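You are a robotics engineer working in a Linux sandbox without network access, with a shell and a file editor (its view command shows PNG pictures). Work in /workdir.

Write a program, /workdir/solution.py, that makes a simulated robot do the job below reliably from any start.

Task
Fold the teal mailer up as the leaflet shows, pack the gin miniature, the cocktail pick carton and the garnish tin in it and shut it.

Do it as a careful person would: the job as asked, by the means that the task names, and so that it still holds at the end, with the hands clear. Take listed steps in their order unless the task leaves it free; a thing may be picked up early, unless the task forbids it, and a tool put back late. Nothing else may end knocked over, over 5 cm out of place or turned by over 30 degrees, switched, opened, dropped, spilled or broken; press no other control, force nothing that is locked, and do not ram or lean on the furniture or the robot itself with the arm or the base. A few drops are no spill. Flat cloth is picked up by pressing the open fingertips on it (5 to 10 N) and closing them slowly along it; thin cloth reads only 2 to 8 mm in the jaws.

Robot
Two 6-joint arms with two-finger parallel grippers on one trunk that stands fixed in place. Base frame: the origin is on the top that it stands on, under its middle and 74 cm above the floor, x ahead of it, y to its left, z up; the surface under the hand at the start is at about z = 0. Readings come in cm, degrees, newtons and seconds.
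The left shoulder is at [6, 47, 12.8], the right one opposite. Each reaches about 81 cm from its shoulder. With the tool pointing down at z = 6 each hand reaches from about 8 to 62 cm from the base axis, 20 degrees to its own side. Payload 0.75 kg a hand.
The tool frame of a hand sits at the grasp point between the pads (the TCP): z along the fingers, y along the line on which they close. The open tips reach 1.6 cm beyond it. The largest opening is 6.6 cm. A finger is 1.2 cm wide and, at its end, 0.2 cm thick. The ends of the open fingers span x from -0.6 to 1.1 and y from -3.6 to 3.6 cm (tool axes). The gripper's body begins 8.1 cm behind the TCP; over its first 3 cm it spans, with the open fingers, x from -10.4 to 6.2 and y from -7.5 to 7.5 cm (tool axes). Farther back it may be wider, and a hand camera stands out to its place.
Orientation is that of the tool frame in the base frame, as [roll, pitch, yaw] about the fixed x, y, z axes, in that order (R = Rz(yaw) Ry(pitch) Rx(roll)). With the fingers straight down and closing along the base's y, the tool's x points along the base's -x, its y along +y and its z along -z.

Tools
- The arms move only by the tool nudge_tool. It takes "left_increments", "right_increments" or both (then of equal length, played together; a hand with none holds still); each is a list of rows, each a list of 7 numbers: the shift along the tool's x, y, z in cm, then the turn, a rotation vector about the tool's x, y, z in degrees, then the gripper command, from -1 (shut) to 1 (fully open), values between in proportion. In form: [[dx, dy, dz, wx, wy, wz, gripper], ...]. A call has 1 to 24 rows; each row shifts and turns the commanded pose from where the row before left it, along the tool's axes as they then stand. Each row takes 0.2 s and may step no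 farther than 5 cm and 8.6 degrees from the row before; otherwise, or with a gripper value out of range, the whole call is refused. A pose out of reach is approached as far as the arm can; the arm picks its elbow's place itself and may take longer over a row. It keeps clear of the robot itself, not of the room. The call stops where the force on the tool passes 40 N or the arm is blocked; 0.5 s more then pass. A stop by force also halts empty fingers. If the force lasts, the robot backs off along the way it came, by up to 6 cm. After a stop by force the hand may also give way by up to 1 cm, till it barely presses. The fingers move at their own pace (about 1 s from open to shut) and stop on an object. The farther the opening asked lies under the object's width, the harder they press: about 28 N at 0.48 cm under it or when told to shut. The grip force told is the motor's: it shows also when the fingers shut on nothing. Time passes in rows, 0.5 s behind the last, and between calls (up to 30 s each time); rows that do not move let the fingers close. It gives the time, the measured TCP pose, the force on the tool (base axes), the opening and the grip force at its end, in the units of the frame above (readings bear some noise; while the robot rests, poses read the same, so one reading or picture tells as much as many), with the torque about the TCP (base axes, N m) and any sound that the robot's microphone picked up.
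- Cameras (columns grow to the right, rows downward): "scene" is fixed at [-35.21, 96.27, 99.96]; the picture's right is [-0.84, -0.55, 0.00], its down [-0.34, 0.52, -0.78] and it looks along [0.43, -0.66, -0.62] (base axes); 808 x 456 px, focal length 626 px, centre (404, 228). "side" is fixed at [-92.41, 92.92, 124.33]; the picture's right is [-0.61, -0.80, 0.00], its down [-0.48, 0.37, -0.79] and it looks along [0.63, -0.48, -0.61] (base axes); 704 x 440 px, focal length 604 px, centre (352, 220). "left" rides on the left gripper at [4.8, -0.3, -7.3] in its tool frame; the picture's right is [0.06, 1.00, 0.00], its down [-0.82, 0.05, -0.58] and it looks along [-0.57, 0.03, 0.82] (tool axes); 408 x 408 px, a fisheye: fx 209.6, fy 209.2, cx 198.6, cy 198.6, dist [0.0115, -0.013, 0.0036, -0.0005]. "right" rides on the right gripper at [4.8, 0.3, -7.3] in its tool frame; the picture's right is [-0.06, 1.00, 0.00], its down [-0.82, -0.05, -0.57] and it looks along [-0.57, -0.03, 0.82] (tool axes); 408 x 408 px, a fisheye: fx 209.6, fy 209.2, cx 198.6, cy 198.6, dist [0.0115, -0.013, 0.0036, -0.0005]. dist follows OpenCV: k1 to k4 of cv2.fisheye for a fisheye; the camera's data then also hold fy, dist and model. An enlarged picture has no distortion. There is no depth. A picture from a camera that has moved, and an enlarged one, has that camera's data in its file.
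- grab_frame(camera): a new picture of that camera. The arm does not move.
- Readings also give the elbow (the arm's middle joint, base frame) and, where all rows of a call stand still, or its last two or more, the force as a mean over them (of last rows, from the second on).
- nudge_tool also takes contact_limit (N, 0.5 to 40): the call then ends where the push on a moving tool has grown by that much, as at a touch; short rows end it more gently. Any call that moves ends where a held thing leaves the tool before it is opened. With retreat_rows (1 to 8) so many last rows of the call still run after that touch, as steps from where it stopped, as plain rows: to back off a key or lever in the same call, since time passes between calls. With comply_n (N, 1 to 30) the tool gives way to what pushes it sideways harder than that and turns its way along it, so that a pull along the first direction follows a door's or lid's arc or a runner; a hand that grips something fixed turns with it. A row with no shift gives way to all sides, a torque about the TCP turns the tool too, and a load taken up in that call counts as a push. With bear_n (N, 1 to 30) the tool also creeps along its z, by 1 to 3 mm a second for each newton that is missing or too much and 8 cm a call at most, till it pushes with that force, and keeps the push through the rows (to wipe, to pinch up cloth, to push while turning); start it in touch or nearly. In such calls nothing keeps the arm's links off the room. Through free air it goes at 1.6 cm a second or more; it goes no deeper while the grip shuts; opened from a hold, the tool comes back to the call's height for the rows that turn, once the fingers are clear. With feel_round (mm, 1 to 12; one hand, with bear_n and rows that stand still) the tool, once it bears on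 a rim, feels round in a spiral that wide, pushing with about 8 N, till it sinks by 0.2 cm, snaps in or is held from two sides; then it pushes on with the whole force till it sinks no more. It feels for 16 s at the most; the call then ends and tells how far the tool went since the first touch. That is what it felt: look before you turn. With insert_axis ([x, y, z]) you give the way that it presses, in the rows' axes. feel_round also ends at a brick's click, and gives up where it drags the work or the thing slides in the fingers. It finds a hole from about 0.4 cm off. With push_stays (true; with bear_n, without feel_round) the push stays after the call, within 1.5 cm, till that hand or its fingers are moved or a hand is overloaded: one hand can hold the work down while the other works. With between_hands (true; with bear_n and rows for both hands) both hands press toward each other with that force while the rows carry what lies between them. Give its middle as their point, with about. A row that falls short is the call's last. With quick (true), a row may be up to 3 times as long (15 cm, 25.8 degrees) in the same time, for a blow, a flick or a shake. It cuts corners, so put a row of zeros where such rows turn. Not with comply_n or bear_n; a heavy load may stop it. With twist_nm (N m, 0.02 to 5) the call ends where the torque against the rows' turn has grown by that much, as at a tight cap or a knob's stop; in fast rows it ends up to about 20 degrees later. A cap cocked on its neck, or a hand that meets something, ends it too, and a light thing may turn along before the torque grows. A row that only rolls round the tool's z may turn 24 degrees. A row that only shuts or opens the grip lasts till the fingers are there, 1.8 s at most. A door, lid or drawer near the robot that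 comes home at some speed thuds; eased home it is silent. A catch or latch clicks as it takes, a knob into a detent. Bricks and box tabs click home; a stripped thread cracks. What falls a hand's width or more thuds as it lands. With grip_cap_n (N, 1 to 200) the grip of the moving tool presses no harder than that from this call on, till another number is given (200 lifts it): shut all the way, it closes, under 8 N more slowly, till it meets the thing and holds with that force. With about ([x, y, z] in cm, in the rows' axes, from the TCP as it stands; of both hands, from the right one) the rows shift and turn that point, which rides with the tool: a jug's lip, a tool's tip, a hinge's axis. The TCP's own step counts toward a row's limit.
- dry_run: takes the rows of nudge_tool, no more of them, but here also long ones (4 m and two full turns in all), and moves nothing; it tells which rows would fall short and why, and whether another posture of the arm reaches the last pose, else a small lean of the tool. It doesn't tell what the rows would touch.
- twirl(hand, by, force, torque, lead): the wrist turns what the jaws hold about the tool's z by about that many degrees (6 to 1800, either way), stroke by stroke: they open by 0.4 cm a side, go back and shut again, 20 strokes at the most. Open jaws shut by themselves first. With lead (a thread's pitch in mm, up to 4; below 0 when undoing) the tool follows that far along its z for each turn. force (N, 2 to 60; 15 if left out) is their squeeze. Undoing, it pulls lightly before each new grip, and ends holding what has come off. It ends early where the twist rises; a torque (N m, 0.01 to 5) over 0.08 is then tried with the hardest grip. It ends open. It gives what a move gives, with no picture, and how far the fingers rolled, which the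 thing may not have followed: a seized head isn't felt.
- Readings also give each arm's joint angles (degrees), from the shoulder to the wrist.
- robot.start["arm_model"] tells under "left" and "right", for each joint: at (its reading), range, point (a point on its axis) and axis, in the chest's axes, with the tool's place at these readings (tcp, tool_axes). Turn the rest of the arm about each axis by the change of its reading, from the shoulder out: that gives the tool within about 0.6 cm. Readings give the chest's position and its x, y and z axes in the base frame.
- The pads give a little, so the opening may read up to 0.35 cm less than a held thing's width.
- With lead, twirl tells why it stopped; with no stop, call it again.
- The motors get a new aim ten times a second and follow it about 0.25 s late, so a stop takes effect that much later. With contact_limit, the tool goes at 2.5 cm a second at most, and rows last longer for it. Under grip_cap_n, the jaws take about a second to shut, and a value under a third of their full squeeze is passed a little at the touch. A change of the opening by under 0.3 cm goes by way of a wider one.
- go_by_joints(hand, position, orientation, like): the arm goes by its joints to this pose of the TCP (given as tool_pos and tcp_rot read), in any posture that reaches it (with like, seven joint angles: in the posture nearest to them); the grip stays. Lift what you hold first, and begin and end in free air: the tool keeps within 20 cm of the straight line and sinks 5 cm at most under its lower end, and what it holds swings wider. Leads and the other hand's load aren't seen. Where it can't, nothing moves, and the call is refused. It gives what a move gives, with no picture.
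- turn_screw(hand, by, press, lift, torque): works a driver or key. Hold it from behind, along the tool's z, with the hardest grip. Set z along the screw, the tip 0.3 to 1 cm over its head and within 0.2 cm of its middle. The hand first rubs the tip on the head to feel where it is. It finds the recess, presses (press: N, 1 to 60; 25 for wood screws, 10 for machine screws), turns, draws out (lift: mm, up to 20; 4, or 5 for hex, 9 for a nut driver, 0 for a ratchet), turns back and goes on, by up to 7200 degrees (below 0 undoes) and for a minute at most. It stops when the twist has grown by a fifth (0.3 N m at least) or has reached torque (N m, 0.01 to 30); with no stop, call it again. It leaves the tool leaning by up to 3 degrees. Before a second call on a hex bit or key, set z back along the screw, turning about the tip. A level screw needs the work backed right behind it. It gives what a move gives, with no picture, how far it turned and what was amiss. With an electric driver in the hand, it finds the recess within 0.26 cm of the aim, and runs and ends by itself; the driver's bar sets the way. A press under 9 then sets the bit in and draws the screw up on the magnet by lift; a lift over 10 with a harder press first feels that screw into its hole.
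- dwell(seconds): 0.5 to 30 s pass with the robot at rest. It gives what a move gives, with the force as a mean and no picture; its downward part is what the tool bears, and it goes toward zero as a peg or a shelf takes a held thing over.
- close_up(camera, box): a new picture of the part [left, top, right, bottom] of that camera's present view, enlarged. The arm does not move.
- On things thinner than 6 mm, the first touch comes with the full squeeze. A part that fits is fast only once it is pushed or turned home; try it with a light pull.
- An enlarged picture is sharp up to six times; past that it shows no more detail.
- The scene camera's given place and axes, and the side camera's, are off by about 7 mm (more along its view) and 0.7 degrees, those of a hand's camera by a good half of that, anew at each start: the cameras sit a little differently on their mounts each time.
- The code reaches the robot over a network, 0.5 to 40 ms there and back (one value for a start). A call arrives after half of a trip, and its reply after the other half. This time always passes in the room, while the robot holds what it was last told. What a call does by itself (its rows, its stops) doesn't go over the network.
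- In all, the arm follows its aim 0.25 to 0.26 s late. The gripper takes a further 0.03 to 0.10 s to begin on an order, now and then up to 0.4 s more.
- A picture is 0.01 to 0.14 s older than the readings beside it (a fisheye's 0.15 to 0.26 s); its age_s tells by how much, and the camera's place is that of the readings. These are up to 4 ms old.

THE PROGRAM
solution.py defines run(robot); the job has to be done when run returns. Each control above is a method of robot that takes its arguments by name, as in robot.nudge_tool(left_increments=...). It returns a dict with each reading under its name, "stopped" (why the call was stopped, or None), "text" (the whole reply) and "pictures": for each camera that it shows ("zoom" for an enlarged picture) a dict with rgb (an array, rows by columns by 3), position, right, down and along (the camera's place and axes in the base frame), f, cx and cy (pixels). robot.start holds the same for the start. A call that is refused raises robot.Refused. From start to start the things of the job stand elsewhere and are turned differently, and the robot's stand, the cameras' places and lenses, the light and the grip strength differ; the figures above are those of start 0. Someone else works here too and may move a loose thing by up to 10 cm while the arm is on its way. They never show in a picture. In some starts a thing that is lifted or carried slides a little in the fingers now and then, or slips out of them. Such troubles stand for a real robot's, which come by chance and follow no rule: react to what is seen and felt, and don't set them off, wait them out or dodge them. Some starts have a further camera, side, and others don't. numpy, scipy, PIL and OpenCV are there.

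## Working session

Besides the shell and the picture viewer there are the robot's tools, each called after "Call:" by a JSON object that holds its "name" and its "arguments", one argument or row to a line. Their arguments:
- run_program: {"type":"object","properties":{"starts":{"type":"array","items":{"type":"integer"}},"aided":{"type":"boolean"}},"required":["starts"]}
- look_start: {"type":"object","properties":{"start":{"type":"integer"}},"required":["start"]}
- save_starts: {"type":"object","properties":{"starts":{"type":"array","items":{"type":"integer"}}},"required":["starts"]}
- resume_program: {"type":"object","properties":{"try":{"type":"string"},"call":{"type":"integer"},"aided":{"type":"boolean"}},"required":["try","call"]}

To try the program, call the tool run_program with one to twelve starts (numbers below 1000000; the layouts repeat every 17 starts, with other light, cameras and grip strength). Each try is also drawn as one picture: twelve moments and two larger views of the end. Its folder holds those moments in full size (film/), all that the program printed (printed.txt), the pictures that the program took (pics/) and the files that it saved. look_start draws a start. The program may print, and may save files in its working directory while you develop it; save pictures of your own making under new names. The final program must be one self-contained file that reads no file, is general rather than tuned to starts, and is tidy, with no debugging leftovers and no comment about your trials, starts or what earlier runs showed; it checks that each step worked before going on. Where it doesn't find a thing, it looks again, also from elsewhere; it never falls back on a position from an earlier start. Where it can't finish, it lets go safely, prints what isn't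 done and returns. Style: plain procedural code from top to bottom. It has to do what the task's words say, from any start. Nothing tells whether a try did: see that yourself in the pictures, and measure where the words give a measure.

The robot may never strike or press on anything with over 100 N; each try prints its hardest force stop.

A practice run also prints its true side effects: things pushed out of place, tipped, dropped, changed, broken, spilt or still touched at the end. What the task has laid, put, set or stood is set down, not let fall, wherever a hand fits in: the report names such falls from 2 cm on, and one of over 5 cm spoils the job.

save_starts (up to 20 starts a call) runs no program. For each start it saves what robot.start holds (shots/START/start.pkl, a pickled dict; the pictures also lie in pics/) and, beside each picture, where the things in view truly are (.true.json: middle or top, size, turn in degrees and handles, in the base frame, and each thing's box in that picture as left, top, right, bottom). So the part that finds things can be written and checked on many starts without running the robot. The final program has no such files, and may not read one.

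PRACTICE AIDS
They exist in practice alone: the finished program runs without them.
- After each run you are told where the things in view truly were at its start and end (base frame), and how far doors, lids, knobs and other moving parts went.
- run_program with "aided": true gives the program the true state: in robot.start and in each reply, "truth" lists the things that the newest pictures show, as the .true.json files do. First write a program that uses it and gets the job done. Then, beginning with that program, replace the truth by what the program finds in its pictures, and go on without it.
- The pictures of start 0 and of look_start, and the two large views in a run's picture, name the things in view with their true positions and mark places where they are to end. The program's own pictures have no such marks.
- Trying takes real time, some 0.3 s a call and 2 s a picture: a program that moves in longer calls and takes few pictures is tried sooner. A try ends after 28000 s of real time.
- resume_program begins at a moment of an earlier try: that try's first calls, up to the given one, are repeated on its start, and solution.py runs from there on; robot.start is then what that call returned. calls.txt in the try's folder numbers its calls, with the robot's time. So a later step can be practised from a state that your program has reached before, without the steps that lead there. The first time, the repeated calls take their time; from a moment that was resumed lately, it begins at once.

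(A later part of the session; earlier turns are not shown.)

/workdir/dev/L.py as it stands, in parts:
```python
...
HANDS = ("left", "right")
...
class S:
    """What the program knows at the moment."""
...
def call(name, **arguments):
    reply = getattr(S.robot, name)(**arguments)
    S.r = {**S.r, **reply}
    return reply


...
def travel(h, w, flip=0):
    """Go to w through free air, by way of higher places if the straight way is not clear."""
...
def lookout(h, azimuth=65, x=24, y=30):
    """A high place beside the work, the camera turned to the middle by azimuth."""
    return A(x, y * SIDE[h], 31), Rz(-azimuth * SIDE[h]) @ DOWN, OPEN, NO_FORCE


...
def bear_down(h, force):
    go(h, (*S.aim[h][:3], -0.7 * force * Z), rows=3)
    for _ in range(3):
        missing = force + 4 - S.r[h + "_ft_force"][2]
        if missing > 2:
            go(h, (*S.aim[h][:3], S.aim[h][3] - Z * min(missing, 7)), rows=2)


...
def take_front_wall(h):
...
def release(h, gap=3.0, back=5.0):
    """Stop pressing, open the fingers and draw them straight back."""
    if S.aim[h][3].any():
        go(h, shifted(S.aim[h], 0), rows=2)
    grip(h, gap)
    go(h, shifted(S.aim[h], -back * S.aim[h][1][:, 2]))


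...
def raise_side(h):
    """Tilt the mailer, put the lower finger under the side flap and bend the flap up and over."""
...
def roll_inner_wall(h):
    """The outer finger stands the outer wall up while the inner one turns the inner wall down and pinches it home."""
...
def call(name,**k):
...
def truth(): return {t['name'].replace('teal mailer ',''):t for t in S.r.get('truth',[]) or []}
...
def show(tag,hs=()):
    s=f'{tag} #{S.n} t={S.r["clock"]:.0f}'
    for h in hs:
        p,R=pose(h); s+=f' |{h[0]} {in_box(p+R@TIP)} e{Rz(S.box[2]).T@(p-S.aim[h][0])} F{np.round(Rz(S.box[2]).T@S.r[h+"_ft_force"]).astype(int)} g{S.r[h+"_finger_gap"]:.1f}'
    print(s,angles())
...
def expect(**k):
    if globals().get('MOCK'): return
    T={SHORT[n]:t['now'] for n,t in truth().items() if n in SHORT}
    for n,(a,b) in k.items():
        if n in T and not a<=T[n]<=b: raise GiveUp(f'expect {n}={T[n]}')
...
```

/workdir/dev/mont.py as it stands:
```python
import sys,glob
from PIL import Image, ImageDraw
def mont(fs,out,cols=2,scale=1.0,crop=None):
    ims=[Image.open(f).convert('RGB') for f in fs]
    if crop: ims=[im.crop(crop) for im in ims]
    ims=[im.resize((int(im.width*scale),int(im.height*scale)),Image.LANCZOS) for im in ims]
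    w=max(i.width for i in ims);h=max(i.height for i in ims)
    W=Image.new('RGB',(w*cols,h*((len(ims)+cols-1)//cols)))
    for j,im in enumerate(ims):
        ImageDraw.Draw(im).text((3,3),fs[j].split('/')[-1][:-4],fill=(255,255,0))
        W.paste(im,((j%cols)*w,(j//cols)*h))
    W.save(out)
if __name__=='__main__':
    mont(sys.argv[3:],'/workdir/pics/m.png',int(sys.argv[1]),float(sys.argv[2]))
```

```bash
cd /workdir; cat src/d_survey.py src/e_fold.py
```

```text
# ---------------------------------------------------------------- finding the blank

GRID = 0.5


def from_above(c, image, centre, half, z=0.0):
    """An image of the camera c laid out on the level z: rows along x, columns along y; zero where it is not seen."""
    x, y = (centre[i] + np.arange(-half, half + 0.01, GRID) for i in (0, 1))
    P = np.stack(np.broadcast_arrays(x[:, None], y[None, :], z), -1)
    ahead = unit_rows(P - c["at"][0]) @ c["at"][1][:, 2] > 0.35
    return sample(image, project(c, c["at"], P)) * ahead


def blank_pattern(yaw):
    """The flat blank from above: 1 on the card, -1 on a band round it."""
    n = int(31 / GRID)
    card = np.zeros((2 * n + 1, 2 * n + 1), np.uint8)
    for *_, outline in PANELS.values():
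        corners = (np.asarray(outline, float) @ Rz(yaw)[:2, :2].T / GRID + n)[:, ::-1]
        cv2.fillPoly(card, [np.round(8 * corners).astype(np.int32)], 1, shift=3)
    return np.float32((2.0 * card - cv2.dilate(card, np.ones((11, 11), np.uint8))) / card.sum())


def match_blank(c, centre, within, yaws):
    """How well, and where, the flat blank's shape fits the picture best."""
    teal = teal_score(c)
    top = from_above(c, np.float32(teal > 14) - np.float32(teal < -12), centre, within + 31).astype(np.float32)
    best = (-9, None)
    for yaw in yaws:
        _, score, _, (j, i) = cv2.minMaxLoc(cv2.matchTemplate(top, blank_pattern(yaw), cv2.TM_CCORR))
        if score > best[0]:
            best = (score, A(centre[0] - within + i * GRID, centre[1] - within + j * GRID, wrap(yaw)))
    return best


def lookout(h, azimuth=65, x=24, y=30):
    """A high place beside the work, the camera turned to the middle by azimuth."""
    return A(x, y * SIDE[h], 31), Rz(-azimuth * SIDE[h]) @ DOWN, OPEN, NO_FORCE


def find_blank():
    S.box = A(99, 0, 0)
    for where in ((65, 24, 30), (110, 38, 30), (20, 22, 22)):
        play({h: swing_route(h, lookout(h, *where)) for h in HANDS})
        views = [snap(camera) for camera in ("left", "right", "scene")]
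        score, S.box = max((match_blank(c, (20, 0), 45, range(0, 360, 5)) for c in views), key=lambda m: m[0])
        if score > 0.7:
            return views
    raise GiveUp("the flat mailer was not found")


def study_blank(c):
    """Find the blank's edges in a picture from a camera whose pose is only roughly known."""
    score, box = match_blank(c, S.box, 8, S.box[2] + np.arange(-14, 15, 2))
    if score < 0.3:
        return False
    turn = Rz(S.box[2] - box[2])
    c["at"] = A(*S.box[:2], 0) + turn @ (c["at"][0] - A(*box[:2], 0)), turn @ c["at"][1]
    aligned = align_camera(c, S.box, 12)
    if aligned:
        c["at"], c["found"] = aligned
    return bool(aligned)


def calibrate_arms():
    """Let each hand look at the blank from several sides, and learn from that where hands and cameras truly are."""
    views = []
    for h in HANDS:
        p = at_box(0, 2, 13)
        d = unit((p - shoulder(h)) * [1, 1, 0])
        across = np.cross(Z, d)
        for back, tilt, azimuth, roll in ((6, 0, 0, 0), (8, 35, 90, 70), (2, 35, 0, 30), (8, 35, 270, -70), (12, 25, 180, -20)):
            R = rv((across * cos(azimuth) + d * sin(azimuth)) * -tilt) @ tool(-Z, Rz(roll) @ across)
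            places = [(p - d * (back + more), R, OPEN, NO_FORCE) for more in range(0, 40, 2)]
            travel(h, choose(h, lambda w: [w], places, enough=12)[0])
            play({h: [S.aim[h]]})
            c = snap(h)
            if study_blank(c):
                views.append(c)
        travel(h, lookout(h))
    if min(sum(c["hand"] == h for c in views) for h in HANDS) < 3:
        raise GiveUp("the hands' cameras do not see the flat mailer well enough")
    return calibrate(views), views


# ---------------------------------------------------------------- holding and shifting the mailer

def side_of(h):
    return 1 if hand_on(1) == h else -1


def pressing(u, v, azimuth, e, s, height=0.0, force=0.0):
    """The waypoint for shut fingers from side s, height above the card at (u, v), pressing with force."""
    return tip_at((u, v, 0.11 + 0.52 * cos(e) + height), astride(toward(s, azimuth), e), force=(0, 0, -force))


def bear_down(h, force):
    go(h, (*S.aim[h][:3], -0.7 * force * Z), rows=3)
    for _ in range(3):
        missing = force + 4 - S.r[h + "_ft_force"][2]
        if missing > 2:
            go(h, (*S.aim[h][:3], S.aim[h][3] - Z * min(missing, 7)), rows=2)


def hold_down(h, u, v, postures, force=15, card=None):
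    """Press the card onto the table at (u, v), in the first easy one of the postures (azimuth, lean)."""
    s = side_of(h)
    posture, flip = choose(h, lambda o: [pressing(u, v, *o, s, 4), pressing(u, v, *o, s)], postures, card=card)
    travel(h, pressing(u, v, *posture, s, 4), flip)
    go(h, pressing(u, v, *posture, s, 0.4))
    settle(h, tries=1)
    go(h, pressing(u, v, *posture, s), rows=3)
    bear_down(h, force)


def let_go(*hands, up=5):
    play({h: line(S.aim[h], shifted(S.aim[h], Z * 0.2), rows=2) + [shifted(S.aim[h], Z * up * k) for k in (0.3, 1)]
          for h in hands})


def slide_mailer(goal, force=7):
    """Press on the flat card with both hands and slide the mailer to the goal."""
    start, turn = S.box, wrap(goal[2] - S.box[2])
    n = int(max(np.linalg.norm((goal - start)[:2]) / 0.8, abs(turn) / 3, 4))
    places = [start + A(*(goal - start)[:2], turn) * i / n for i in range(n + 1)]

    def path(h, option):
        u, v, azimuth, e = option
        s, out = side_of(h), []
        for i, S.box in enumerate(places):
            out.append(pressing(u * s, v, azimuth + s * turn * (i / n - 0.5), e, s, 0, force))
        S.box = start
        return out

    paths = {}
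    for h in HANDS:
        options = [(u, v, a, e) for u, v in ((17, 0), (17, 3), (11.5, 0), (11.5, 3), (6.5, 3))
                   for a in (0, -25, 25, -50, 50) for e in (65, 55, 78)]
        path_h = path(h, choose(h, lambda o: path(h, o)[::max(1, n // 3)], options)[0])
        travel(h, shifted(path_h[0], Z * 4))
        paths[h] = path_h[:1] + [(*b[:3], b[3] + 0.7 * force * unit(b[0] - a[0])) for a, b in zip(path_h, path_h[1:])]
    play({h: line(S.aim[h], shifted(paths[h][0], Z * 0.4)) for h in HANDS})
    play({h: line(S.aim[h], paths[h][0], rows=2) + paths[h] for h in HANDS})
    S.box = places[-1]
    let_go(*HANDS)


# ---------------------------------------------------------------- folding

def swept(*changes):
    """Points on the card in its present shape and in each of the changed ones."""
    return np.concatenate([card_points({**S.angle, **change}) for change in ({},) + changes])


def arc(hinge, d, a, r):
    """The point r from a crease on a panel that lay behind it, looking along d, and is turned up by a."""
    return A(*hinge, 0.05) - d * r * cos(a) + Z * r * sin(a)


def some(path, n=5):
    return [path[i] for i in np.linspace(0, len(path) - 1, n).astype(int)]


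def approach(h, make, options, flips=(0,), look=True, after=None):
    """Choose a posture for the path make(option), go to its start and look at the mailer from there."""
    option, flip = choose(h, lambda o: some(make(o)), options, flips, card=card_points({**S.angle, **(after or {})}))
    travel(h, make(option)[0], flip)
    play({h: [S.aim[h]]})
    if look:
        locate(h)
    return option


def lift_front_edge(h, u):
    """Hook the flat front wall's edge with the lower open finger and bend the wall up far enough to stay off the table."""
    def path(posture):
        R, sx = lean(Y, *posture), posture[1]

        def at(a, r, z=0.0, force=NO_FORCE):
            return tip_at(arc((u, -5.35), Y, a, r) + Z * z, R, OPEN, sx, force)

        return ([at(0, 5.8, 5), at(0, 5.8, 0.45), at(0, 5.8, 0.1), at(0, 5.8, -0.1), at(0, 5.8, -0.1, -4 * Z)]
                + [at(0, 5.8 - 0.5 * k, -0.1, 13 * k * Y - (4 + 7 * k * k) * Z) for k in (0.3, 0.6, 0.8, 1, 1)]
                + [at(a, 5.3, 0, np.interp(a, [20, 50], [13, 6]) * (Y * cos(a / 2) - Z * sin(a / 2)))
                   for a in (6, 13, 21, 30, 39, 47, 52, 52)]
                + [at(52, 5.3), at(45, 7), at(50, 10)])

    s = side_of(h)
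    hold_down(other(h), u - 1.5 * s, 4, [(a, e) for a in (-45, -30, -15) for e in (50, 58)], 17)
    posture = approach(h, path, [(e, sx) for e in (60, 67, 74, 81) for sx in (s, -s)])
    go(h, path(posture)[1])
    settle(h)
    play({h: path(posture)[2:]})


def push_front_over(h):
    """Card springs back by nearly half, so the wall is laid far over the floor and held there for a while."""
    def path(posture):
        R, sx = lean(Y, *posture), posture[1]
        steps = [(45, 10), (20, 7.2), (6, 6.4), (8, 5.2), (14, 4.6)] + [(a, 4.3) for a in np.linspace(22, 162, 17)]
        return [tip_at(arc((5 * s, -5.35), Y, a, r), R, OPEN, sx, -5 * Z * (a > 150)) for a, r in steps]

    s = side_of(h)
    hold_down(other(h), -6 * s, 2.5, [(a, e) for e in (50, 58) for a in (0, -15, 15, -30)],
              card=swept(*[{"front": a} for a in (60, 90, 120, 157)]))
    posture = approach(h, path, [(e, sx) for e in (66, 73, 80) for sx in (-s, s)])
    play({h: path(posture)})
    show('over',HANDS)
    call("dwell", seconds=8)
    play({h: path(posture)[-3:11:-1] + path(posture)[:1]})
    S.angle.update({"front": 92, ("front ear", 1): -30, ("front ear", -1): -30})


def wall_grip(h, gap=0.0, roll=0.0):
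    """The waypoint for fingers astride the front wall, the mailer rolled up by roll on the far side."""
    s = side_of(h)
    turn, pivot = rv(Y * s * roll), A(8.55 * s, 0, 0)
    return tip_at(pivot + turn @ (A(4.0 * s, -5.35, 3.0) - pivot), turn @ astride(toward(s), 56), gap)


def take_front_wall(h):
    travel(h, shifted(wall_grip(h, 3), Z * 5))
    play({h: [S.aim[h]]})
    locate(h)
    go(h, shifted(wall_grip(h, 3), Z * 4), wall_grip(h, 3))
    settle(h, tries=1)
    grip(h, 0)
    S.angle["front"] = 90


def carry(h, goal):
    """Slide the mailer to the goal by the front wall that the hand holds."""
    start, turn, path = S.box, wrap(goal[2] - S.box[2]), []
    n = int(max(np.linalg.norm((goal - start)[:2]) / 1.5, abs(turn) / 4, 2))
    for k in np.arange(1, n + 1) / n:
        S.box = start + A(*(goal - start)[:2], turn) * k
        path.append(shifted(wall_grip(h), Z * 0.3 * (k < 1)))
    play({h: path})


def release(h, gap=3.0, back=5.0):
    """Stop pressing, open the fingers and draw them straight back."""
    if S.aim[h][3].any():
        go(h, shifted(S.aim[h], 0), rows=2)
    grip(h, gap)
    go(h, shifted(S.aim[h], -back * S.aim[h][1][:, 2]))


def wing_grip(h, back, lid, wing, roll, gap, depth=2.2, force=NO_FORCE):
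    """The waypoint for fingers that reach over the lid wing on the hand's side toward its crease."""
    s = side_of(h)
    R, t = frames({"back": back, "lid": lid, ("wing", s): wing})["wing", s]
    turn, pivot = rv(Y * -s * roll), A(-8.55 * s, 0, 0)
    return tip_at(pivot + turn @ (R @ A(s * (7.7 + depth), 17, HALF_CARD) + t - pivot),
                  turn @ R @ lean(toward(s), 0, -SIDE[h]), gap, force=force)


def fold_back(h, goal):
    """With the other hand on the front wall: tilt the blank, take a lid wing, and lead the back wall over by it."""
    g = other(h)
    play({g: [wall_grip(g, 0, roll) for roll in (3, 6, 9, 12, 15)]})
    travel(h, wing_grip(h, 0, 0, 15, 15, 5, 7.5), 1)
    settle(h)
    go(h, wing_grip(h, 0, 0, 15, 15, 5), step=1.5)
    settle(h, tries=1)
    grip(h, 0)
    show('gripped',HANDS)
    start, paths = S.box, {h: [], g: []}
    keys = np.array([(0, 0, 15, 15, 0), (18, 20, 20, 0, 0), (40, 20, 15, 0, 0), (95, -18, 0, 0, 1)])
    for back in np.r_[np.linspace(2, 18, 8), np.linspace(23, 95, 16)]:
        back, lid, wing, roll, way = (np.interp(back, keys[:, 0], k) for k in keys.T)
        S.box = start + (goal - start) * way
        paths[h].append(wing_grip(h, back, lid, wing, roll, 0))
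        paths[g].append(wall_grip(g, 0, roll))
    play(paths, holding=True)
    bear_down(g, 12)
    poses = np.linspace((95, -18, 0), (164, -86, 0), 13)
    play({h: [wing_grip(h, *angles, 0, 0, force=-Z * np.interp(angles[0], [120, 164], [0, 8])) for angles in poses]})
    bear_down(h, 20)
    show('over',[h])
    call("dwell", seconds=25)
    show('held',[h])
    play({h: [wing_grip(h, *angles, 0, 0) for angles in np.linspace(poses[-1], (108, -42, 0), 12)]})
    S.angle.update({"back": 92, "lid": -44, ("back ear", 1): -30, ("back ear", -1): -30})
    release(h)
    show('released',HANDS)


def round_ear(s, end, a, r, z):
    """The place for a finger that pushes the front (end -1) or back (1) ear to the angle a, r from its crease."""
    return A(s * 8.33, end * 5.35, z) + r * A(s * cos(a), -end * sin(a), 0) + 0.5 * A(s * sin(a), end * cos(a), 0)


def fold_front_ear(h):
    """Sweep the ear round with one finger and pinch it against the wall, so that it springs back to square."""
    s = side_of(h)
    R = astride(toward(s), 56)

    def at(a, r=3.4, z=2.4, gap=OPEN):
        return tip_at(round_ear(s, -1, a, r, z), R, gap, 1 if R[1, 1] > 0 else -1)

    start = min(S.angle["front ear", s], 40) - 45
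    approach(h, lambda _: [at(start, 4, 8)], [None])
    play({h: [at(start, 4, 5), at(start, 4)] + [at(a) for a in np.linspace(start + 12, 135, 18)]})
    play({h: [tip_at((4.6 * s, -5.75 + gap / 2, 2.2), R, gap) for gap in (4.5, 3.5, 2.5)]
          + [tip_at((4.6 * s, -5.0, 2.2), R, 1.1)] * 4})
    call("dwell", seconds=1.5)
    play({h: [at(a, gap=gap) for a, gap in ((160, 2.5), (145, 4), (130, 5), (115, 6), (100, 6), (85, 6))] + [at(80, z=7)]})
    S.angle["front ear", s] = 90


def fold_back_ear(h):
    """Sweep the ear round with one fingertip until it lies nearly against the wall. A low push spares the wall's fold."""
    s = side_of(h)

    def path(posture):
        e, last = posture

        def at(a, r=3.9, back=0.0):
            R = astride(toward(s, np.interp(a, [30, 140], [-5, last])), e)
            return tip_at(round_ear(s, 1, a, r, 1.0) - back * R[:, 2], R, 2.6, 1 if R[1, 1] > 0 else -1)

        a = min(S.angle["back ear", s], 40) - 14
        return ([at(a, 4.2, 8), at(a, 4.2, 4), at(a, 4.2)] + [at(b) for b in np.linspace(a + 10, 162, 20)]
                + [at(b) for b in (155, 145, 130, 115, 100, 85)] + [at(75, 4, 2), at(70, 4, 7)])

    posture = approach(h, path, [(e, last) for e in (57, 62) for last in (60, 50)])
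    play({h: path(posture)[:23]})
    call("dwell", seconds=5)
    play({h: path(posture)[23:]})
    S.angle["back ear", s] = 90


def flap_path(h, sx, stops):
    """Waypoints from rows (which finger: 1 outer, -1 inner; its tip's u and z; lean; opening) for the side flap."""
    s = side_of(h)
    return [tip_at((s * u, 0, z), lean(toward(s), e, sx), gap, finger * sx) for finger, u, z, e, gap in stops]


def raise_side(h):
    """Tilt the mailer, put the lower finger under the side flap and bend the flap up and over."""
    s, g = side_of(h), other(h)

    def path(posture):
        e, sx = posture
        return flap_path(h, sx, [(1, 22.5, 6, e, OPEN), (1, 21.5, 1.5, e, OPEN), (1, 18.3, 1.5, e, OPEN)]
                         + [(1, 8.58 + 9.3 * cos(a), 9.3 * sin(a), e, OPEN) for a in np.arange(15, 91, 7.5)]
                         + [(1, 8.3 + 3.7 * cos(a), 5.6 + 3.7 * sin(a), e, OPEN) for a in np.arange(100, 171, 10)])

    posture = approach(h, path, [(e, sx) for e in (58, 64, 70) for sx in (s, -s)])
    play({g: [wall_grip(g, 0, roll) for roll in (0, 3, 6, 9)]})
    play({h: path(posture)[:3]})
    play({g: [wall_grip(g, 0, roll) for roll in (6, 3, 0)], h: path(posture)[3:6]})
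    bear_down(g, 12)
    play({h: path(posture)[6:]}); show('over')
    call("dwell", seconds=2)
    play({h: flap_path(h, posture[1], [(1, u, z, posture[0], OPEN) for u, z in ((6, 8.5), (9, 10), (13, 11), (17, 11), (20, 11))])})
    S.angle.update({("outer", s): 48, ("top", s): 30, ("inner", s): 10})


def roll_inner_wall(h):
    """The outer finger stands the outer wall up while the inner one turns the inner wall down and pinches it home."""
    s = side_of(h)

    def path(posture):
        e, sx = posture
        return flap_path(h, sx, [(-1, 16, 12, e, 4.6), (-1, 16, 7.8, e, 4.6), (-1, 12, 7.8, e, 4.6), (-1, 9.5, 8.3, e, 4.6),
                                 (-1, 7.2, 8.4, e, 4.8), (-1, 5.2, 7.3, e, 5.0), (-1, 4.6, 5.9, 70, 5.1), (-1, 4.4, 4.6, 78, 5.0),
                                 (-1, 4.6, 3.2, 85, 4.7), (-1, 5.1, 2.0, 90, 4.1), (-1, 5.8, 1.2, 90, 3.4), (-1, 6.4, 0.9, 90, 2.8),
                                 (-1, 7.2, 1.0, 90, 1.8), (-1, 7.9, 1.1, 90, 0.9), (-1, 8.4, 1.2, 90, 0), (-1, 8.4, 1.2, 90, 0)])

    rolled = {("outer", s): 90, ("top", s): 90, ("inner", s): 90}
    posture = approach(h, path, [(e, sx) for e in (62, 68) for sx in (s, -s)], after=rolled)
    P=path(posture)
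    for i in range(0,16,2):
        play({h: route(S.aim[h],P[i:i+2],rows=2)}); print(np.round(in_box(pose(h)[0]+pose(h)[1]@TIP),1),np.round(Rz(S.box[2]).T@S.r[h+'_ft_force']),S.r[h+'_finger_gap'],angles().split(' M')[0].split('lo=1')[-1])
    grip(h,0.9); show('loose',[h]); go(h,shifted(S.aim[h],-0.5*Z,0),rows=4); show('again',[h])
    release(h, 2.5)
    S.angle.update(rolled)
```

```bash
cd /workdir; cat src/dbg.py dev/mk.py dev/mock.py dev/off.py dev/e21.py dev/e22.py dev/e17.py; ls runs | tail -5; ls runs/040_start6
```

```text
# ---------------- dev helpers
import pickle, time
np.set_printoptions(precision=2, suppress=True, linewidth=200)
SHORT={'front wall':'F','back wall':'B','lid':'L','tuck flap':'T'}
for _a in('left','right'):
    for _b,_c in(('front ear','fe'),('back ear','be'),('outer wall','o'),('wall top','t'),('inner wall','i'),('lid wing','w')): SHORT[_a+' '+_b]=_a[0]+_c
_call=call
STATES={}; SEEN=set()
def state(): return pickle.dumps({k:v for k,v in vars(S).items() if not k.startswith('__') and k not in('robot','r','views')})
LOG=[]
def call(name,**k):
    if getattr(S,'n',0): LOG.append((S.n,{h:(ik(h,*S.sent[h],read_joints(h)),read_joints(h),A(*S.r[h+'_ft_force'],*S.r[h+'_moment'])) for h in HANDS}))
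    STATES[getattr(S,'n',0)]=state()
    r=_call(name,**k); S.n=getattr(S,'n',0)+1
    if r.get('stopped'): print('  STOP',S.n,r['stopped'][:200])
    x=[l for l in r.get('text','').split('\n') if l.strip() and not l.startswith(('clock','left_','right_','chest ','left joints','right joints')) and l!=r.get('stopped')]
    if x and name not in('grab_frame','close_up') and not (len(x)==1 and x[0] in SEEN): print('  ',S.n,' / '.join(x)[:420])
    SEEN.update(l for l in x if 'sound' not in l)
    return r
def truth(): return {t['name'].replace('teal mailer ',''):t for t in S.r.get('truth',[]) or []}
def tbox():
    t=truth()['teal mailer']; return A(*t['centre'][:2],t['yaw'])
def angles(all=False):
    T=truth()
    s=' '.join(f'{SHORT[n]}={T[n]["now"]:.0f}' for n in SHORT if n in T and (all or abs(T[n]['now'])>0.6))
    m=T.get('teal mailer')
    return s+(f' M{m["centre"]}y{m["yaw"]:.0f}t{m["tilt"]}' if m else '')
def show(tag,hs=()):
    s=f'{tag} #{S.n} t={S.r["clock"]:.0f}'
    for h in hs:
        p,R=pose(h); s+=f' |{h[0]} {in_box(p+R@TIP)} e{Rz(S.box[2]).T@(p-S.aim[h][0])} F{np.round(Rz(S.box[2]).T@S.r[h+"_ft_force"]).astype(int)} g{S.r[h+"_finger_gap"]:.1f}'
    print(s,angles())
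def zoom(cam,P,half):
    c=S.lens[cam]; x,y=project(c,camera_pose(c),P); s=c['f']*half/np.linalg.norm(P-c['position'])
    hh,w=c['shape'][:2]
    return call('close_up',camera=cam,box=[max(0,int(x-s)),max(0,int(y-s)),min(w,int(x+s)),min(hh,int(y+s))])
def dump():
    STATES[S.n]=state(); pickle.dump(STATES,open('states.pkl','wb')); pickle.dump(LOG,open('log.pkl','wb'))
def dev_begin(robot):
    begin(robot); S.n=0
    S.lens={k:{**{a:b for a,b in c.items() if a!='rgb'},'shape':c['rgb'].shape} for k,c in robot.start['pictures'].items()}
def dev_resume(robot,blob):
    import base64,zlib
    for k,v in pickle.loads(zlib.decompress(base64.b64decode(blob))).items(): setattr(S,k,v)
    S.robot=robot; S.r=dict(robot.start)
def run(robot):
    try:
        if BLOB: dev_resume(robot,BLOB)
        else: dev_begin(robot)
        main()
    except Exception:
        import traceback; print(traceback.format_exc()[-900:])
    dump()
def tipshow(tag,h,finger=0):
    p,R=pose(h); M=Rz(S.box[2]).T; a=S.aim[h]
    print(tag,f'#{S.n}',in_box(p+R@(TIP+Y*finger*S.r[h+"_finger_gap"]/2)),'e',M@(p-a[0]),'F',np.round(M@S.r[h+"_ft_force"]).astype(int),angles().split(' M')[0])

def expect(**k):
    if globals().get('MOCK'): return
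    T={SHORT[n]:t['now'] for n,t in truth().items() if n in SHORT}
    for n,(a,b) in k.items():
        if n in T and not a<=T[n]<=b: raise GiveUp(f'expect {n}={T[n]}')
_choose=choose
def parts(h,q,gap,card):
    P,r=balls(h,q,gap); Q,s=balls(other(h),read_joints(other(h))+S.offset[other(h)],S.aim[other(h)][2])
    D=cdist(P,Q)-r[:,None]-s; C=cdist(P[8:],card).min(1)-r[8:]
    return f'post {(np.linalg.norm(P[:,:2],axis=1)-r).min()-POST_RADIUS-1:.1f} arm {D.min()-1:.1f}{tuple(map(int,np.unravel_index(D.argmin(),D.shape)))} table {(P[8:,2]-r[8:]).min():.1f} card {C.min():.1f}({C.argmin()+8})'
def choose(h,make,options,flips=(0,),enough=15,card=None):
    try: return _choose(h,make,options,flips,enough,card)
    except GiveUp:
        cp=card_points() if card is None else card
        for o in options[:4]:
            for f in flips:
                ws=make(o); i=int(np.argmin([ease(h,[w],f,cp) for w in ws])); q=ik(h,*ws[i][:2],flip=f)
                print('why',o,f,i,None if q is None else (q.round().tolist(),parts(h,q,ws[i][2],cp)))
        raise
#!/usr/bin/env python3
import sys,glob,pickle,base64,zlib,py_compile
src=''.join(open(f).read() for f in sorted(glob.glob('/workdir/src/?_*.py')))+open('/workdir/src/dbg.py').read()
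open('/workdir/dev/L.py','w').write(src)
blob=None
if len(sys.argv)>2:
    St=pickle.load(open(f'/workdir/runs/{sys.argv[2]}/states.pkl','rb')); n=int(sys.argv[3]) if len(sys.argv)>3 else max(St)
    blob=base64.b64encode(zlib.compress(St[n])).decode(); print('resume at',n)
open('/workdir/solution.py','w').write(src+f'BLOB={blob!r}\n'+open(sys.argv[1]).read())
py_compile.compile('/workdir/solution.py',doraise=True)
#!/usr/bin/env python3
"""kinematic-only check of solution.py: reach, joint limits, row limits"""
import sys,pickle,json,glob,runpy,os,numpy as np
from scipy.spatial.transform import Rotation as Rot
G=runpy.run_path('/workdir/solution.py'); G=G['run'].__globals__
st=int(sys.argv[1]); s=pickle.load(open(f'/workdir/shots/{st}/start.pkl','rb'))
T={}
for f in glob.glob(f'/workdir/shots/{st}/pics/*.true.json'):
    for t in json.load(open(f))['things']: T[t['name']]=t
s['truth']=list(T.values())
class Mock:
    class Refused(Exception): pass
    def __init__(m):
        m.start=s; m.t=0; m.n=0; m.p={}; m.q={}; m.g={h:1 for h in G['HANDS']}; m.worst={}
        sent=None
        if G.get('BLOB'):
            import base64,zlib; d=pickle.loads(zlib.decompress(base64.b64decode(G['BLOB']))); sent=d['sent']; m.n=d['n']
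        for h in G['HANDS']:
            m.p[h]=sent[h] if sent else (np.array(s[h+'_tool_pos']),Rot.from_euler('xyz',s[h+'_tcp_rot'],degrees=True).as_matrix()); m.q[h]=G['ik'](h,*m.p[h])
        m.start={**s,**m.reply(),'pictures':s['pictures']}
    def reply(m):
        r={'stopped':None,'text':'','clock':m.t,'truth':s['truth'],'pictures':{}}
        for h in m.p:
            q=m.q[h];k=-G['SIDE'][h]
            r.update({h+'_tool_pos':list(m.p[h][0]),h+'_tcp_rot':list(Rot.from_matrix(m.p[h][1]).as_euler('xyz',degrees=True)),h+'_joint angles':[k*q[0],q[1],0,q[2],k*q[3],q[4],k*q[5]],h+'_ft_force':[0,0,0],h+'_moment':[0,0,0],h+'_finger_gap':3.3*(m.g[h]+1),h+'_grasp_force':0})
        return r
    def nudge_tool(m,**k):
        m.n+=1; n=0; bad={}
        for h in m.p:
            rows=k.get(h+'_increments') or []; n=max(n,len(rows)); assert len(rows)<=24
            for r in rows:
                assert np.linalg.norm(r[:3])<=5 and np.linalg.norm(r[3:6])<=8.6 and abs(r[6])<=1,r
                p,R=m.p[h]; m.p[h]=(p+R@r[:3],R@G['rv'](np.array(r[3:6]))); q=G['ik'](h,*m.p[h],m.q[h]); m.g[h]=r[6]
                if q is None: bad[h]='REACH'; continue
                if G['margin'](q)<3 or abs(q[4])<10 or np.abs(q-m.q[h]).max()>25: bad[h]=('LIMIT/SING',q.round())
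                m.q[h]=q
        if bad: print('   !!',m.n,bad)
        m.t+=.5+.2*n; return m.reply()
    def go_by_joints(m,hand,position,orientation,like):
        m.n+=1; m.t+=3; h=hand; k=-G['SIDE'][h]; m.p[h]=(np.array(position),Rot.from_euler('xyz',orientation,degrees=True).as_matrix())
        m.q[h]=G['ik'](h,*m.p[h],np.array([k*like[0],like[1],like[3],k*like[4],like[5],k*like[6]]))
        if G['margin'](m.q[h])<3: print('   !! jump',m.n,m.q[h].round())
        return m.reply()
    def dwell(m,seconds): m.n+=1; m.t+=seconds; return m.reply()
    def grab_frame(m,camera): m.n+=1; r=m.reply(); r['pictures']={camera:s['pictures'][camera]}; return r
    def close_up(m,camera,box): m.n+=1; return {'stopped':None,'text':'','pictures':{'zoom':s['pictures']['scene']}}
G['calibrate']=lambda v:0; G['align_camera']=lambda *a,**k:None; G['MOCK']=True; G['study_blank']=lambda c:True
G['match_blank']=lambda *a:(1,np.array([*T['teal mailer']['centre'][:2],T['teal mailer']['yaw']],float))
G['fit_mailer']=lambda v,box,angle,**k:(box,angle,99)
if os.path.exists('/workdir/dev/mock_extra.py'): exec(open('/workdir/dev/mock_extra.py').read())
if len(sys.argv)<3: G['show']=lambda *a,**k:None
os.makedirs('/tmp/mock',exist_ok=True); os.chdir('/tmp/mock'); m=Mock(); G['run'](m); print('mock ok t=',round(m.t),'calls',m.n)
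from rect import *
def setup(box,st=11):
    s,T=load(st)
    class R: start=s
    dev_begin(R); S.box=A(*box)
    for h in HANDS: put(h,lookout(h,65,24,45))
def put(h,w,flip=0):
    q=ik(h,*w[:2],flip=flip); m=-SIDE[h]
    S.r[h+'_tool_pos']=w[0]; S.r[h+'_tcp_rot']=Rotation.from_matrix(w[1]).as_euler('xyz',degrees=True); S.r[h+'_joint angles']=[m*q[0],q[1],0,q[2],m*q[3],q[4],m*q[5]]
    S.aim[h]=w; S.sent[h]=w[:2]
def qs(h,path,flip=0):
    for w in path:
        q=ik(h,*w[:2],flip=flip); print('  ',None if q is None else (q.round().astype(int).tolist(),float(round(room(h,q,w[2],card_points()),1))))
def main():
    S.angle.update({("front ear", 1): -40, ("front ear", -1): -40,'front':90})
    fold_back('right',A(26,0,90)); expect(B=(80,110))
    fold_back_ear('right'); fold_front_ear('right'); show('left ears')
    expect(lbe=(85,120),lfe=(85,120),B=(70,100))
    take_front_wall('right'); bear_down('right',12); release('left')
    fold_back_ear('left'); fold_front_ear('left'); show('right ears'); expect(rfe=(85,120),rbe=(85,120),B=(70,100))
    raise_side('left'); show('raised'); expect(ro=(30,70))
    roll_inner_wall('left'); show('rolled')
    call('grab_frame',camera='scene'); call('grab_frame',camera='left')
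def main():
    roll_inner_wall('left'); show('rolled')
    call('grab_frame',camera='scene'); call('grab_frame',camera='left')
def main():
    let_go('left')
    slide_mailer(A(29.3,-3,90)); travel('right',(at_box(-6,0,17),Rz(65)@DOWN,OPEN,NO_FORCE)); locate('right',first=24,shift=3); print(S.box,tbox())
    travel('right',lookout('right'))
    lift_front_edge('right',-3); show('edge',HANDS); S.angle['front']=22
    let_go('left'); travel('right',lookout('right'))
    push_front_over('right'); show('front',HANDS); locate('right'); print(S.angle)
    let_go('left'); travel('right',lookout('right'))
    o=take_front_wall('left'); show('taken',HANDS)
    carry('left',o,A(24,0,90)); call('grab_frame',camera='scene'); show('carried',HANDS)
    fold_back('right',o)
    call('grab_frame',camera='scene'); show('end')
036_start6
037_start6
038_start6
039_start6
040_start6
calls.txt
film
film.png
log.pkl
pics
printed.txt
solution.py
states.pkl
```

View /workdir/runs/040_start6/film.png

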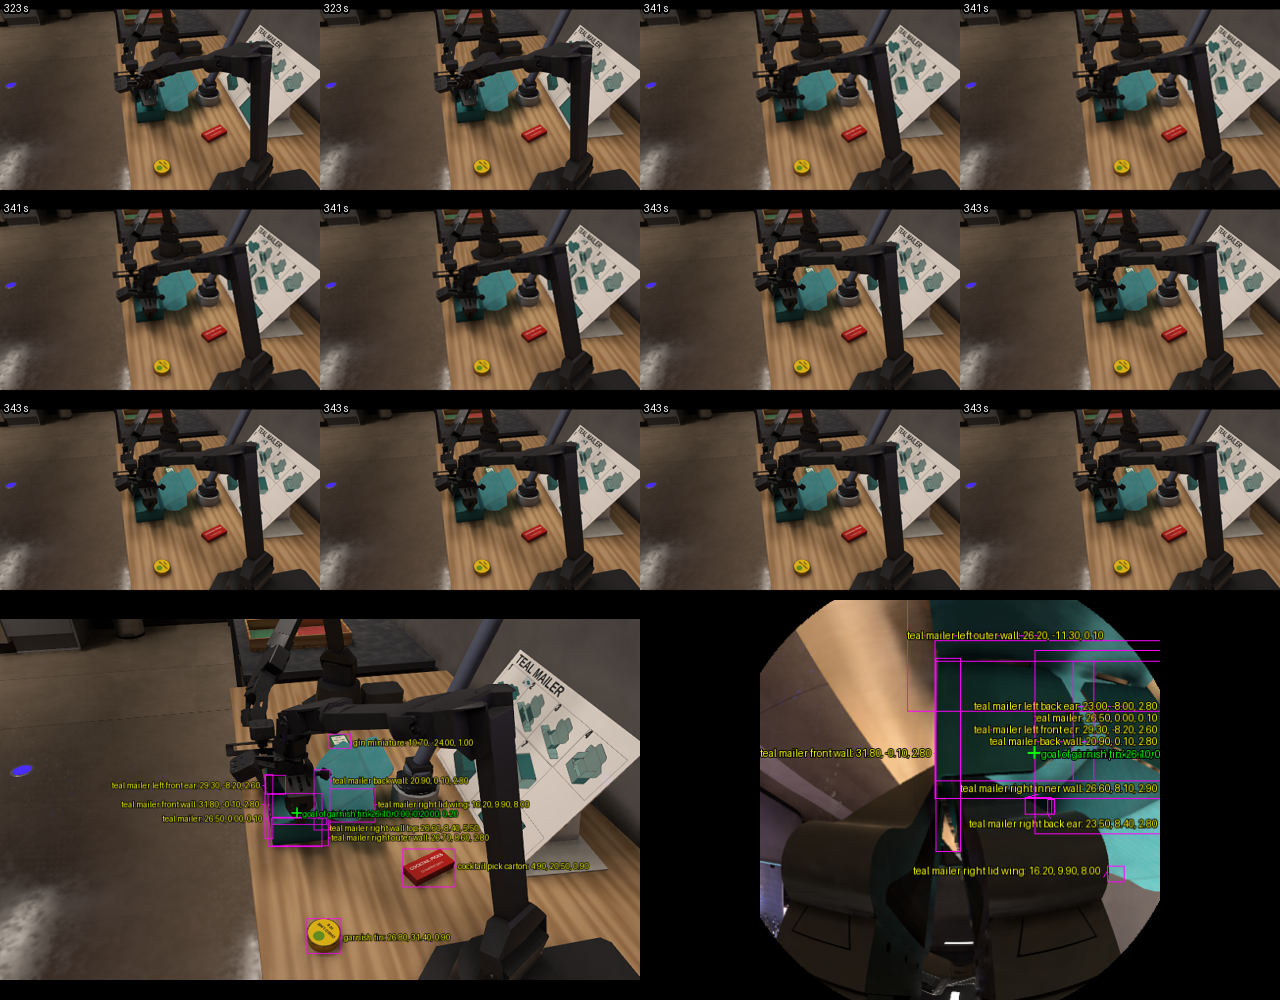

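```bash
cd /workdir; cat runs/040_start6/printed.txt | tail -30; ls runs/040_start6/pics; tail -5 runs/040_start6/calls.txt | cut -c1-200
```

```text
[18.1  0.   6.8] [-1. -1.  3.] 4.59  li=1 rbe=98 ro=48 rt=41 ri=2 rw=-14
[11.7  0.1  7.2] [ 6.  3. -1.] 4.59  li=1 rbe=98 ro=71 rt=44 ri=2 rw=-14
[7.5 0.  6. ] [7. 3. 2.] 4.99  rbe=98 ro=91 rt=62 ri=5 rw=-14
[ 6.8 -0.1  4. ] [7. 3. 1.] 4.99  rbe=97 ro=91 rt=93 ri=13 rw=-14
[ 7.2 -0.2  1.9] [8. 4. 2.] 4.09  rbe=90 ro=89 rt=100 ri=37 rw=-14
  STOP 185 stopped in row 4 (left hand): the held thing left the tool; the commanded pose is now the measured one
[ 7.9 -0.   0.9] [-6. -3.  2.] 2.74  li=1 rbe=91 ro=90 rt=103 ri=54 rw=-14
  STOP 187 stopped in row 4 (left hand): the held thing left the tool; the commanded pose is now the measured one
[8.5 0.1 0.9] [-7. -5. -2.] 0.97  li=1 rbe=90 ro=90 rt=83 ri=96 rw=-14
[8.5 0.2 0.9] [-0. -2. -0.] 0.5  li=1 rbe=90 ro=90 rt=85 ri=96 rw=-14
loose #190 t=339 |l [8.48 0.18 1.07] e[ 0.06  0.18 -0.13] F[ 2  0 -6] g0.9 F=91 B=86 lfe=96 lbe=96 lo=1 li=1 rbe=90 ro=90 rt=85 ri=94 rw=-14 M[26.4, 0.0, 0.2]y89t1
again #191 t=341 |l [ 8.49 -0.13  1.1 ] e[ 0.08 -0.13  0.4 ] F[ 3  1 15] g0.5 F=90 B=86 lfe=96 lbe=96 lo=1 li=1 rbe=90 ro=90 rt=87 ri=94 rw=-14 M[26.6, -0.1, 0.1]y89t0
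rolled #193 t=342 F=90 B=86 L=-53 lfe=96 lbe=96 lo=1 rbe=90 ro=90 rt=87 ri=92 rw=-14 M[26.5, 0.0, 0.1]y89t0
217_left.json
217_left.png
233_scene.json
233_scene.png
234_left.json
234_left.png
191 340.7 s nudge_tool
192 341.6 s nudge_tool
193 342.5 s nudge_tool
194 342.6 s grab_frame
195 342.6 s grab_frame
```

```bash
cd /workdir; cat > dev/e23.py <<'E'
def main():
    T=truth(); print(T.get('right inner wall')); print(T.get('teal mailer')); print([k for k in S.r if not k.startswith(('left','right'))])
    take_front_wall('left'); bear_down('left',12); release('right'); show('swapped',HANDS)
    raise_side('right'); show('raised'); expect(lo=(30,70))
    roll_inner_wall('right'); show('rolled')
    release('left'); travel('left',lookout('left')); travel('right',lookout('right')); show('free')
    for c in ('scene','left','right'): call('grab_frame',camera=c)
E
python3 dev/mk.py dev/e23.py 040_start6 193 && python3 dev/mock.py 6 | tail
```

```text
resume at 193
['stopped', 'text', 'clock', 'chest position', 'chest axes', 'pictures', 'arm_model', 'truth']
[-18.2   0.3   5.8] [0. 0. 0.] 4.6 
[-11.3  -0.1   6.9] [0. 0. 0.] 4.6 
[-7.2 -0.2  6. ] [0. 0. 0.] 5.0 
[-6.9  0.1  3.9] [0. 0. 0.] 5.0 
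[-7.2  0.   1.9] [0. 0. 0.] 4.1 
[-7.8 -0.1  2.2] [0. 0. 0.] 2.8 
[-8.4 -0.1  2. ] [0. 0. 0.] 0.8999999999999999 
[-8.1 -0.   1.9] [0. 0. 0.] 0.0 
mock ok t= 58 calls 242
```

Call:
{"name": "resume_program", "arguments": {
  "try": "040_start6",
  "call": 193,
  "aided": true
}}

```text
start 6: the program ran to its end; ended at 403 s after 48 calls; force stops 0; side effects: none; picture: runs/041_start6/film.png
truly, at the start (base frame, cm): teal mailer middle [23.4, 2.9, 0.1], turned 109.0 degrees; gin miniature middle [10.7, -24.0, 1.0], turned 2.0 degrees; teal mailer inside top [23.0, 2.7, 0.2], turned 109.0 degrees; cocktail pick carton middle [4.9, 20.5, 0.9], turned -161.0 degrees; garnish tin middle [26.8, 31.4, 0.9], turned -58.0 degrees; teal mailer left outer wall middle [27.0, -7.8, 0.1], turned to -0.0 degrees (shut 90.0, open 0.0); teal mailer left front ear middle [34.2, -4.7, 0.1], turned to -0.0 degrees (shut 90.0, open 0.0); teal mailer front wall middle [30.9, 5.4, 0.1], turned to 0.0 degrees (shut 90.0, open 0.0); teal mailer left wall top middle [27.9, -10.6, 0.1], turned to 0.0 degrees (shut 90.0, open 0.0); teal mailer left inner wall middle [28.8, -13.4, 0.1], turned to 0.0 degrees (shut 90.0, open 0.0); teal mailer left back ear middle [19.3, -9.8, 0.1], turned to 0.0 degrees (shut 90.0, open 0.0); teal mailer back wall middle [15.7, 0.3, 0.1], turned to -0.0 degrees (shut 90.0, open 0.0); teal mailer right front ear middle [27.4, 15.5, 0.1], turned to -0.0 degrees (shut 90.0, open 0.0); teal mailer right outer wall middle [19.7, 13.6, 0.1], turned to -0.0 degrees (shut 90.0, open 0.0); teal mailer left lid wing middle [11.2, -11.6, 0.1], turned to 0.0 degrees (shut 90.0, open 0.0); teal mailer lid middle [8.2, -2.3, 0.1], turned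 to -0.0 degrees (shut 90.0, open 0.0)
truly, at the end (base frame, cm): teal mailer middle [27.1, 0.1, 0.1], turned 89.0 degrees; gin miniature middle [10.7, -24.0, 1.0], turned 2.0 degrees; teal mailer inside top [26.7, 0.1, 0.2], turned 89.0 degrees; cocktail pick carton middle [4.9, 20.5, 0.9], turned -161.0 degrees; garnish tin middle [26.8, 31.4, 0.9], turned -58.0 degrees; teal mailer left lid wing middle [16.3, -9.5, 8.1], turned to -4.1 degrees (shut 90.0, open 0.0); teal mailer right lid wing middle [16.5, 10.0, 7.8], turned to -13.5 degrees (shut 90.0, open 0.0); teal mailer left wall top middle [27.0, -8.3, 5.5], turned to 85.6 degrees (shut 90.0, open 0.0); teal mailer right wall top middle [27.2, 8.5, 5.5], turned to 86.7 degrees (shut 90.0, open 0.0); teal mailer left outer wall middle [27.0, -8.5, 2.8], turned to 89.5 degrees (shut 90.0, open 0.0); teal mailer left back ear middle [23.7, -8.2, 2.9], turned to 89.5 degrees (shut 90.0, open 0.0); teal mailer left inner wall middle [27.0, -8.0, 2.9], turned to 93.6 degrees (shut 90.0, open 0.0); teal mailer left front ear middle [30.0, -8.3, 2.6], turned to 89.5 degrees (shut 90.0, open 0.0); teal mailer right outer wall middle [27.2, 8.7, 2.8], turned to 89.5 degrees (shut 90.0, open 0.0); teal mailer right inner wall middle [27.2, 8.2, 2.9], turned to 92.5 degrees (shut 90.0, open 0.0); teal mailer tuck flap middle [10.1, 0.4, 11.9], turned to 0.0 degrees (shut 90.0, open 0.0)
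truly, parts that move: teal mailer left outer wall turns from 90 (shut) to 0 (open) degrees: -0 at the start, -0 to 90.6 on the way, 89.5 at the end; teal mailer left front ear turns from 90 (shut) to 0 (open) degrees: -0 at the start, -0 to 95.7 on the way, 89.5 at the end; teal mailer front wall turns from 90 (shut) to 0 (open) degrees: 0 at the start, 0 to 91.4 on the way, 90.1 at the end; teal mailer left wall top turns from 90 (shut) to 0 (open) degrees: 0 at the start, 0 to 101.2 on the way, 85.6 at the end; teal mailer left inner wall turns from 90 (shut) to 0 (open) degrees: 0 at the start, 0 to 96.9 on the way, 93.6 at the end; teal mailer left back ear turns from 90 (shut) to 0 (open) degrees: 0 at the start, 0 to 96.4 on the way, 89.5 at the end; teal mailer back wall turns from 90 (shut) to 0 (open) degrees: -0 at the start, -0 to 86.5 on the way, 84.6 at the end; teal mailer right front ear turns from 90 (shut) to 0 (open) degrees: -0 at the start, -0 to -0 on the way, -0 at the end
{'name': 'teal mailer right inner wall', 'centre': [26.6, 8.1, 2.9], 'handles': [[26.6, 8.0, 1.0]], 'moves': 'turns', 'axis': [1.0, -0.02, 0.0], 'pivot': [26.6, 8.1, 5.5], 'now': 92.5, 'shut_open': [90.0, 0.0]}
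{'name': 'teal mailer', 'centre': [26.5, 0.0, 0.1], 'size': [17.1, 10.7, 0.2], 'yaw': 89.0, 'tilt': 0, 'foot_top_z': [0.0, 0.2]}
['stopped', 'text', 'clock', 'chest position', 'chest axes', 'truth', 'pictures', 'arm_model']
swapped #205 t=356 |l [ 4.06 -5.35  2.96] e[ 0.07 -0.01 -0.04] F[ 5  0 21] g0.1 |r [-5.28 -5.98  9.34] e[ 0.37 -0.09  2.17] F[ 6 -5 -2] g3.0 F=90 B=86 lfe=96 lbe=96 li=1 lw=-4 rbe=90 ro=90 rt=87 ri=92 M[26.4, 0.2, 0.1]y88t0
over #215 t=372 F=90 B=86 lfe=96 lbe=96 lo=89 lt=61 li=14 rbe=90 ro=90 rt=87 ri=92 M[26.5, 1.0, 0.1]y88t0
raised #217 t=376 F=90 B=86 lfe=96 lbe=96 lo=47 lt=34 li=1 rbe=90 ro=90 rt=87 ri=92 M[26.5, 1.0, 0.1]y88t0
[-18.   -0.    6.8] [-0. -1.  3.] 4.55 F=90 B=86 lfe=96 lbe=96 lo=47 lt=34 li=1 rbe=90 ro=90 rt=87 ri=92
[-11.5  -0.1   7. ] [-5.  4. -0.] 4.55 F=90 lfe=96 lbe=96 lo=71 lt=39 li=2 lw=-4 rbe=90 ro=90 rt=87 ri=92
[-7.5  0.1  6. ] [-7.  3.  0.] 4.98 F=90 lfe=96 lbe=96 lo=91 lt=57 li=6 lw=-4 rbe=90 ro=90 rt=87 ri=92
[-6.8 -0.1  4.1] [-7.  5. -1.] 4.97 F=90 B=86 lfe=96 lbe=96 lo=91 lt=91 li=10 rbe=90 ro=90 rt=87 ri=92
[-7.1 -0.   1.9] [-7.  3.  1.] 4.07 F=90 B=86 lfe=95 lbe=92 lo=90 lt=101 li=37 rbe=90 ro=90 rt=87 ri=92
[-7.8  0.1  0.9] [10. -4. -2.] 2.82 F=90 B=86 lfe=92 lbe=91 lo=90 lt=101 li=57 rbe=90 ro=90 rt=87 ri=92
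  STOP 227 stopped in row 4 (right hand): the held thing left the tool; the commanded pose is now the measured one
[-8.4 -0.   1.1] [-6.  3. -1.] 0.94 F=90 B=86 lfe=90 lbe=90 lo=90 lt=82 li=97 rbe=90 ro=90 rt=87 ri=92
[-8.4  0.   1.1] [ 1. -2.  1.] 0.51 F=90 B=86 lfe=90 lbe=90 lo=90 lt=84 li=96 rbe=90 ro=90 rt=87 ri=92
loose #230 t=391 |r [-8.38 -0.02  1.14] e[ 0.02 -0.03 -0.06] F[ 6 -3 -1] g0.8 F=90 B=86 lfe=90 lbe=90 lo=90 lt=84 li=95 rbe=90 ro=90 rt=87 ri=92 M[26.7, 1.0, 0.1]y88t0
again #231 t=392 |r [-8.5   0.09  0.45] e[-0.09  0.09 -0.25] F[1 0 4] g0.5 F=90 B=86 lfe=90 lbe=90 lo=90 lt=86 li=95 rbe=90 ro=90 rt=87 ri=92 M[26.6, 0.9, 0.1]y89t0
rolled #233 t=394 F=90 lfe=90 lbe=90 lo=90 lt=86 li=94 lw=-4 rbe=90 ro=90 rt=87 ri=92 M[26.6, 1.0, 0.1]y88t0
free #238 t=403 lfe=90 lbe=90 lo=90 lt=86 li=94 lw=-4 rbe=90 ro=90 rt=87 ri=92 rw=-14 M[27.1, 0.1, 0.1]y89t0
```

```bash
cd /workdir; ls runs/041_start6/pics; tail -3 runs/041_start6/printed.txt | cut -c1-200; python3 dev/mont.py 3 1.3 $(ls runs/041_start6/pics/*_scene.png | tail -1) $(ls runs/041_start6/pics/*_left.png | tail -1) $(ls runs/041_start6/pics/*_right.png | tail -1)
```

```text
236_left.json
236_left.png
249_right.json
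249_right.png
261_right.json
261_right.png
282_scene.json
282_scene.png
283_left.json
283_left.png
284_right.json
284_right.png
again #231 t=392 |r [-8.5   0.09  0.45] e[-0.09  0.09 -0.25] F[1 0 4] g0.5 F=90 B=86 lfe=90 lbe=90 lo=90 lt=86 li=95 rbe=90 ro=90 rt=87 ri=92 M[26.6, 0.9, 0.1]y89t0
rolled #233 t=394 F=90 lfe=90 lbe=90 lo=90 lt=86 li=94 lw=-4 rbe=90 ro=90 rt=87 ri=92 M[26.6, 1.0, 0.1]y88t0
free #238 t=403 lfe=90 lbe=90 lo=90 lt=86 li=94 lw=-4 rbe=90 ro=90 rt=87 ri=92 rw=-14 M[27.1, 0.1, 0.1]y89t0
```

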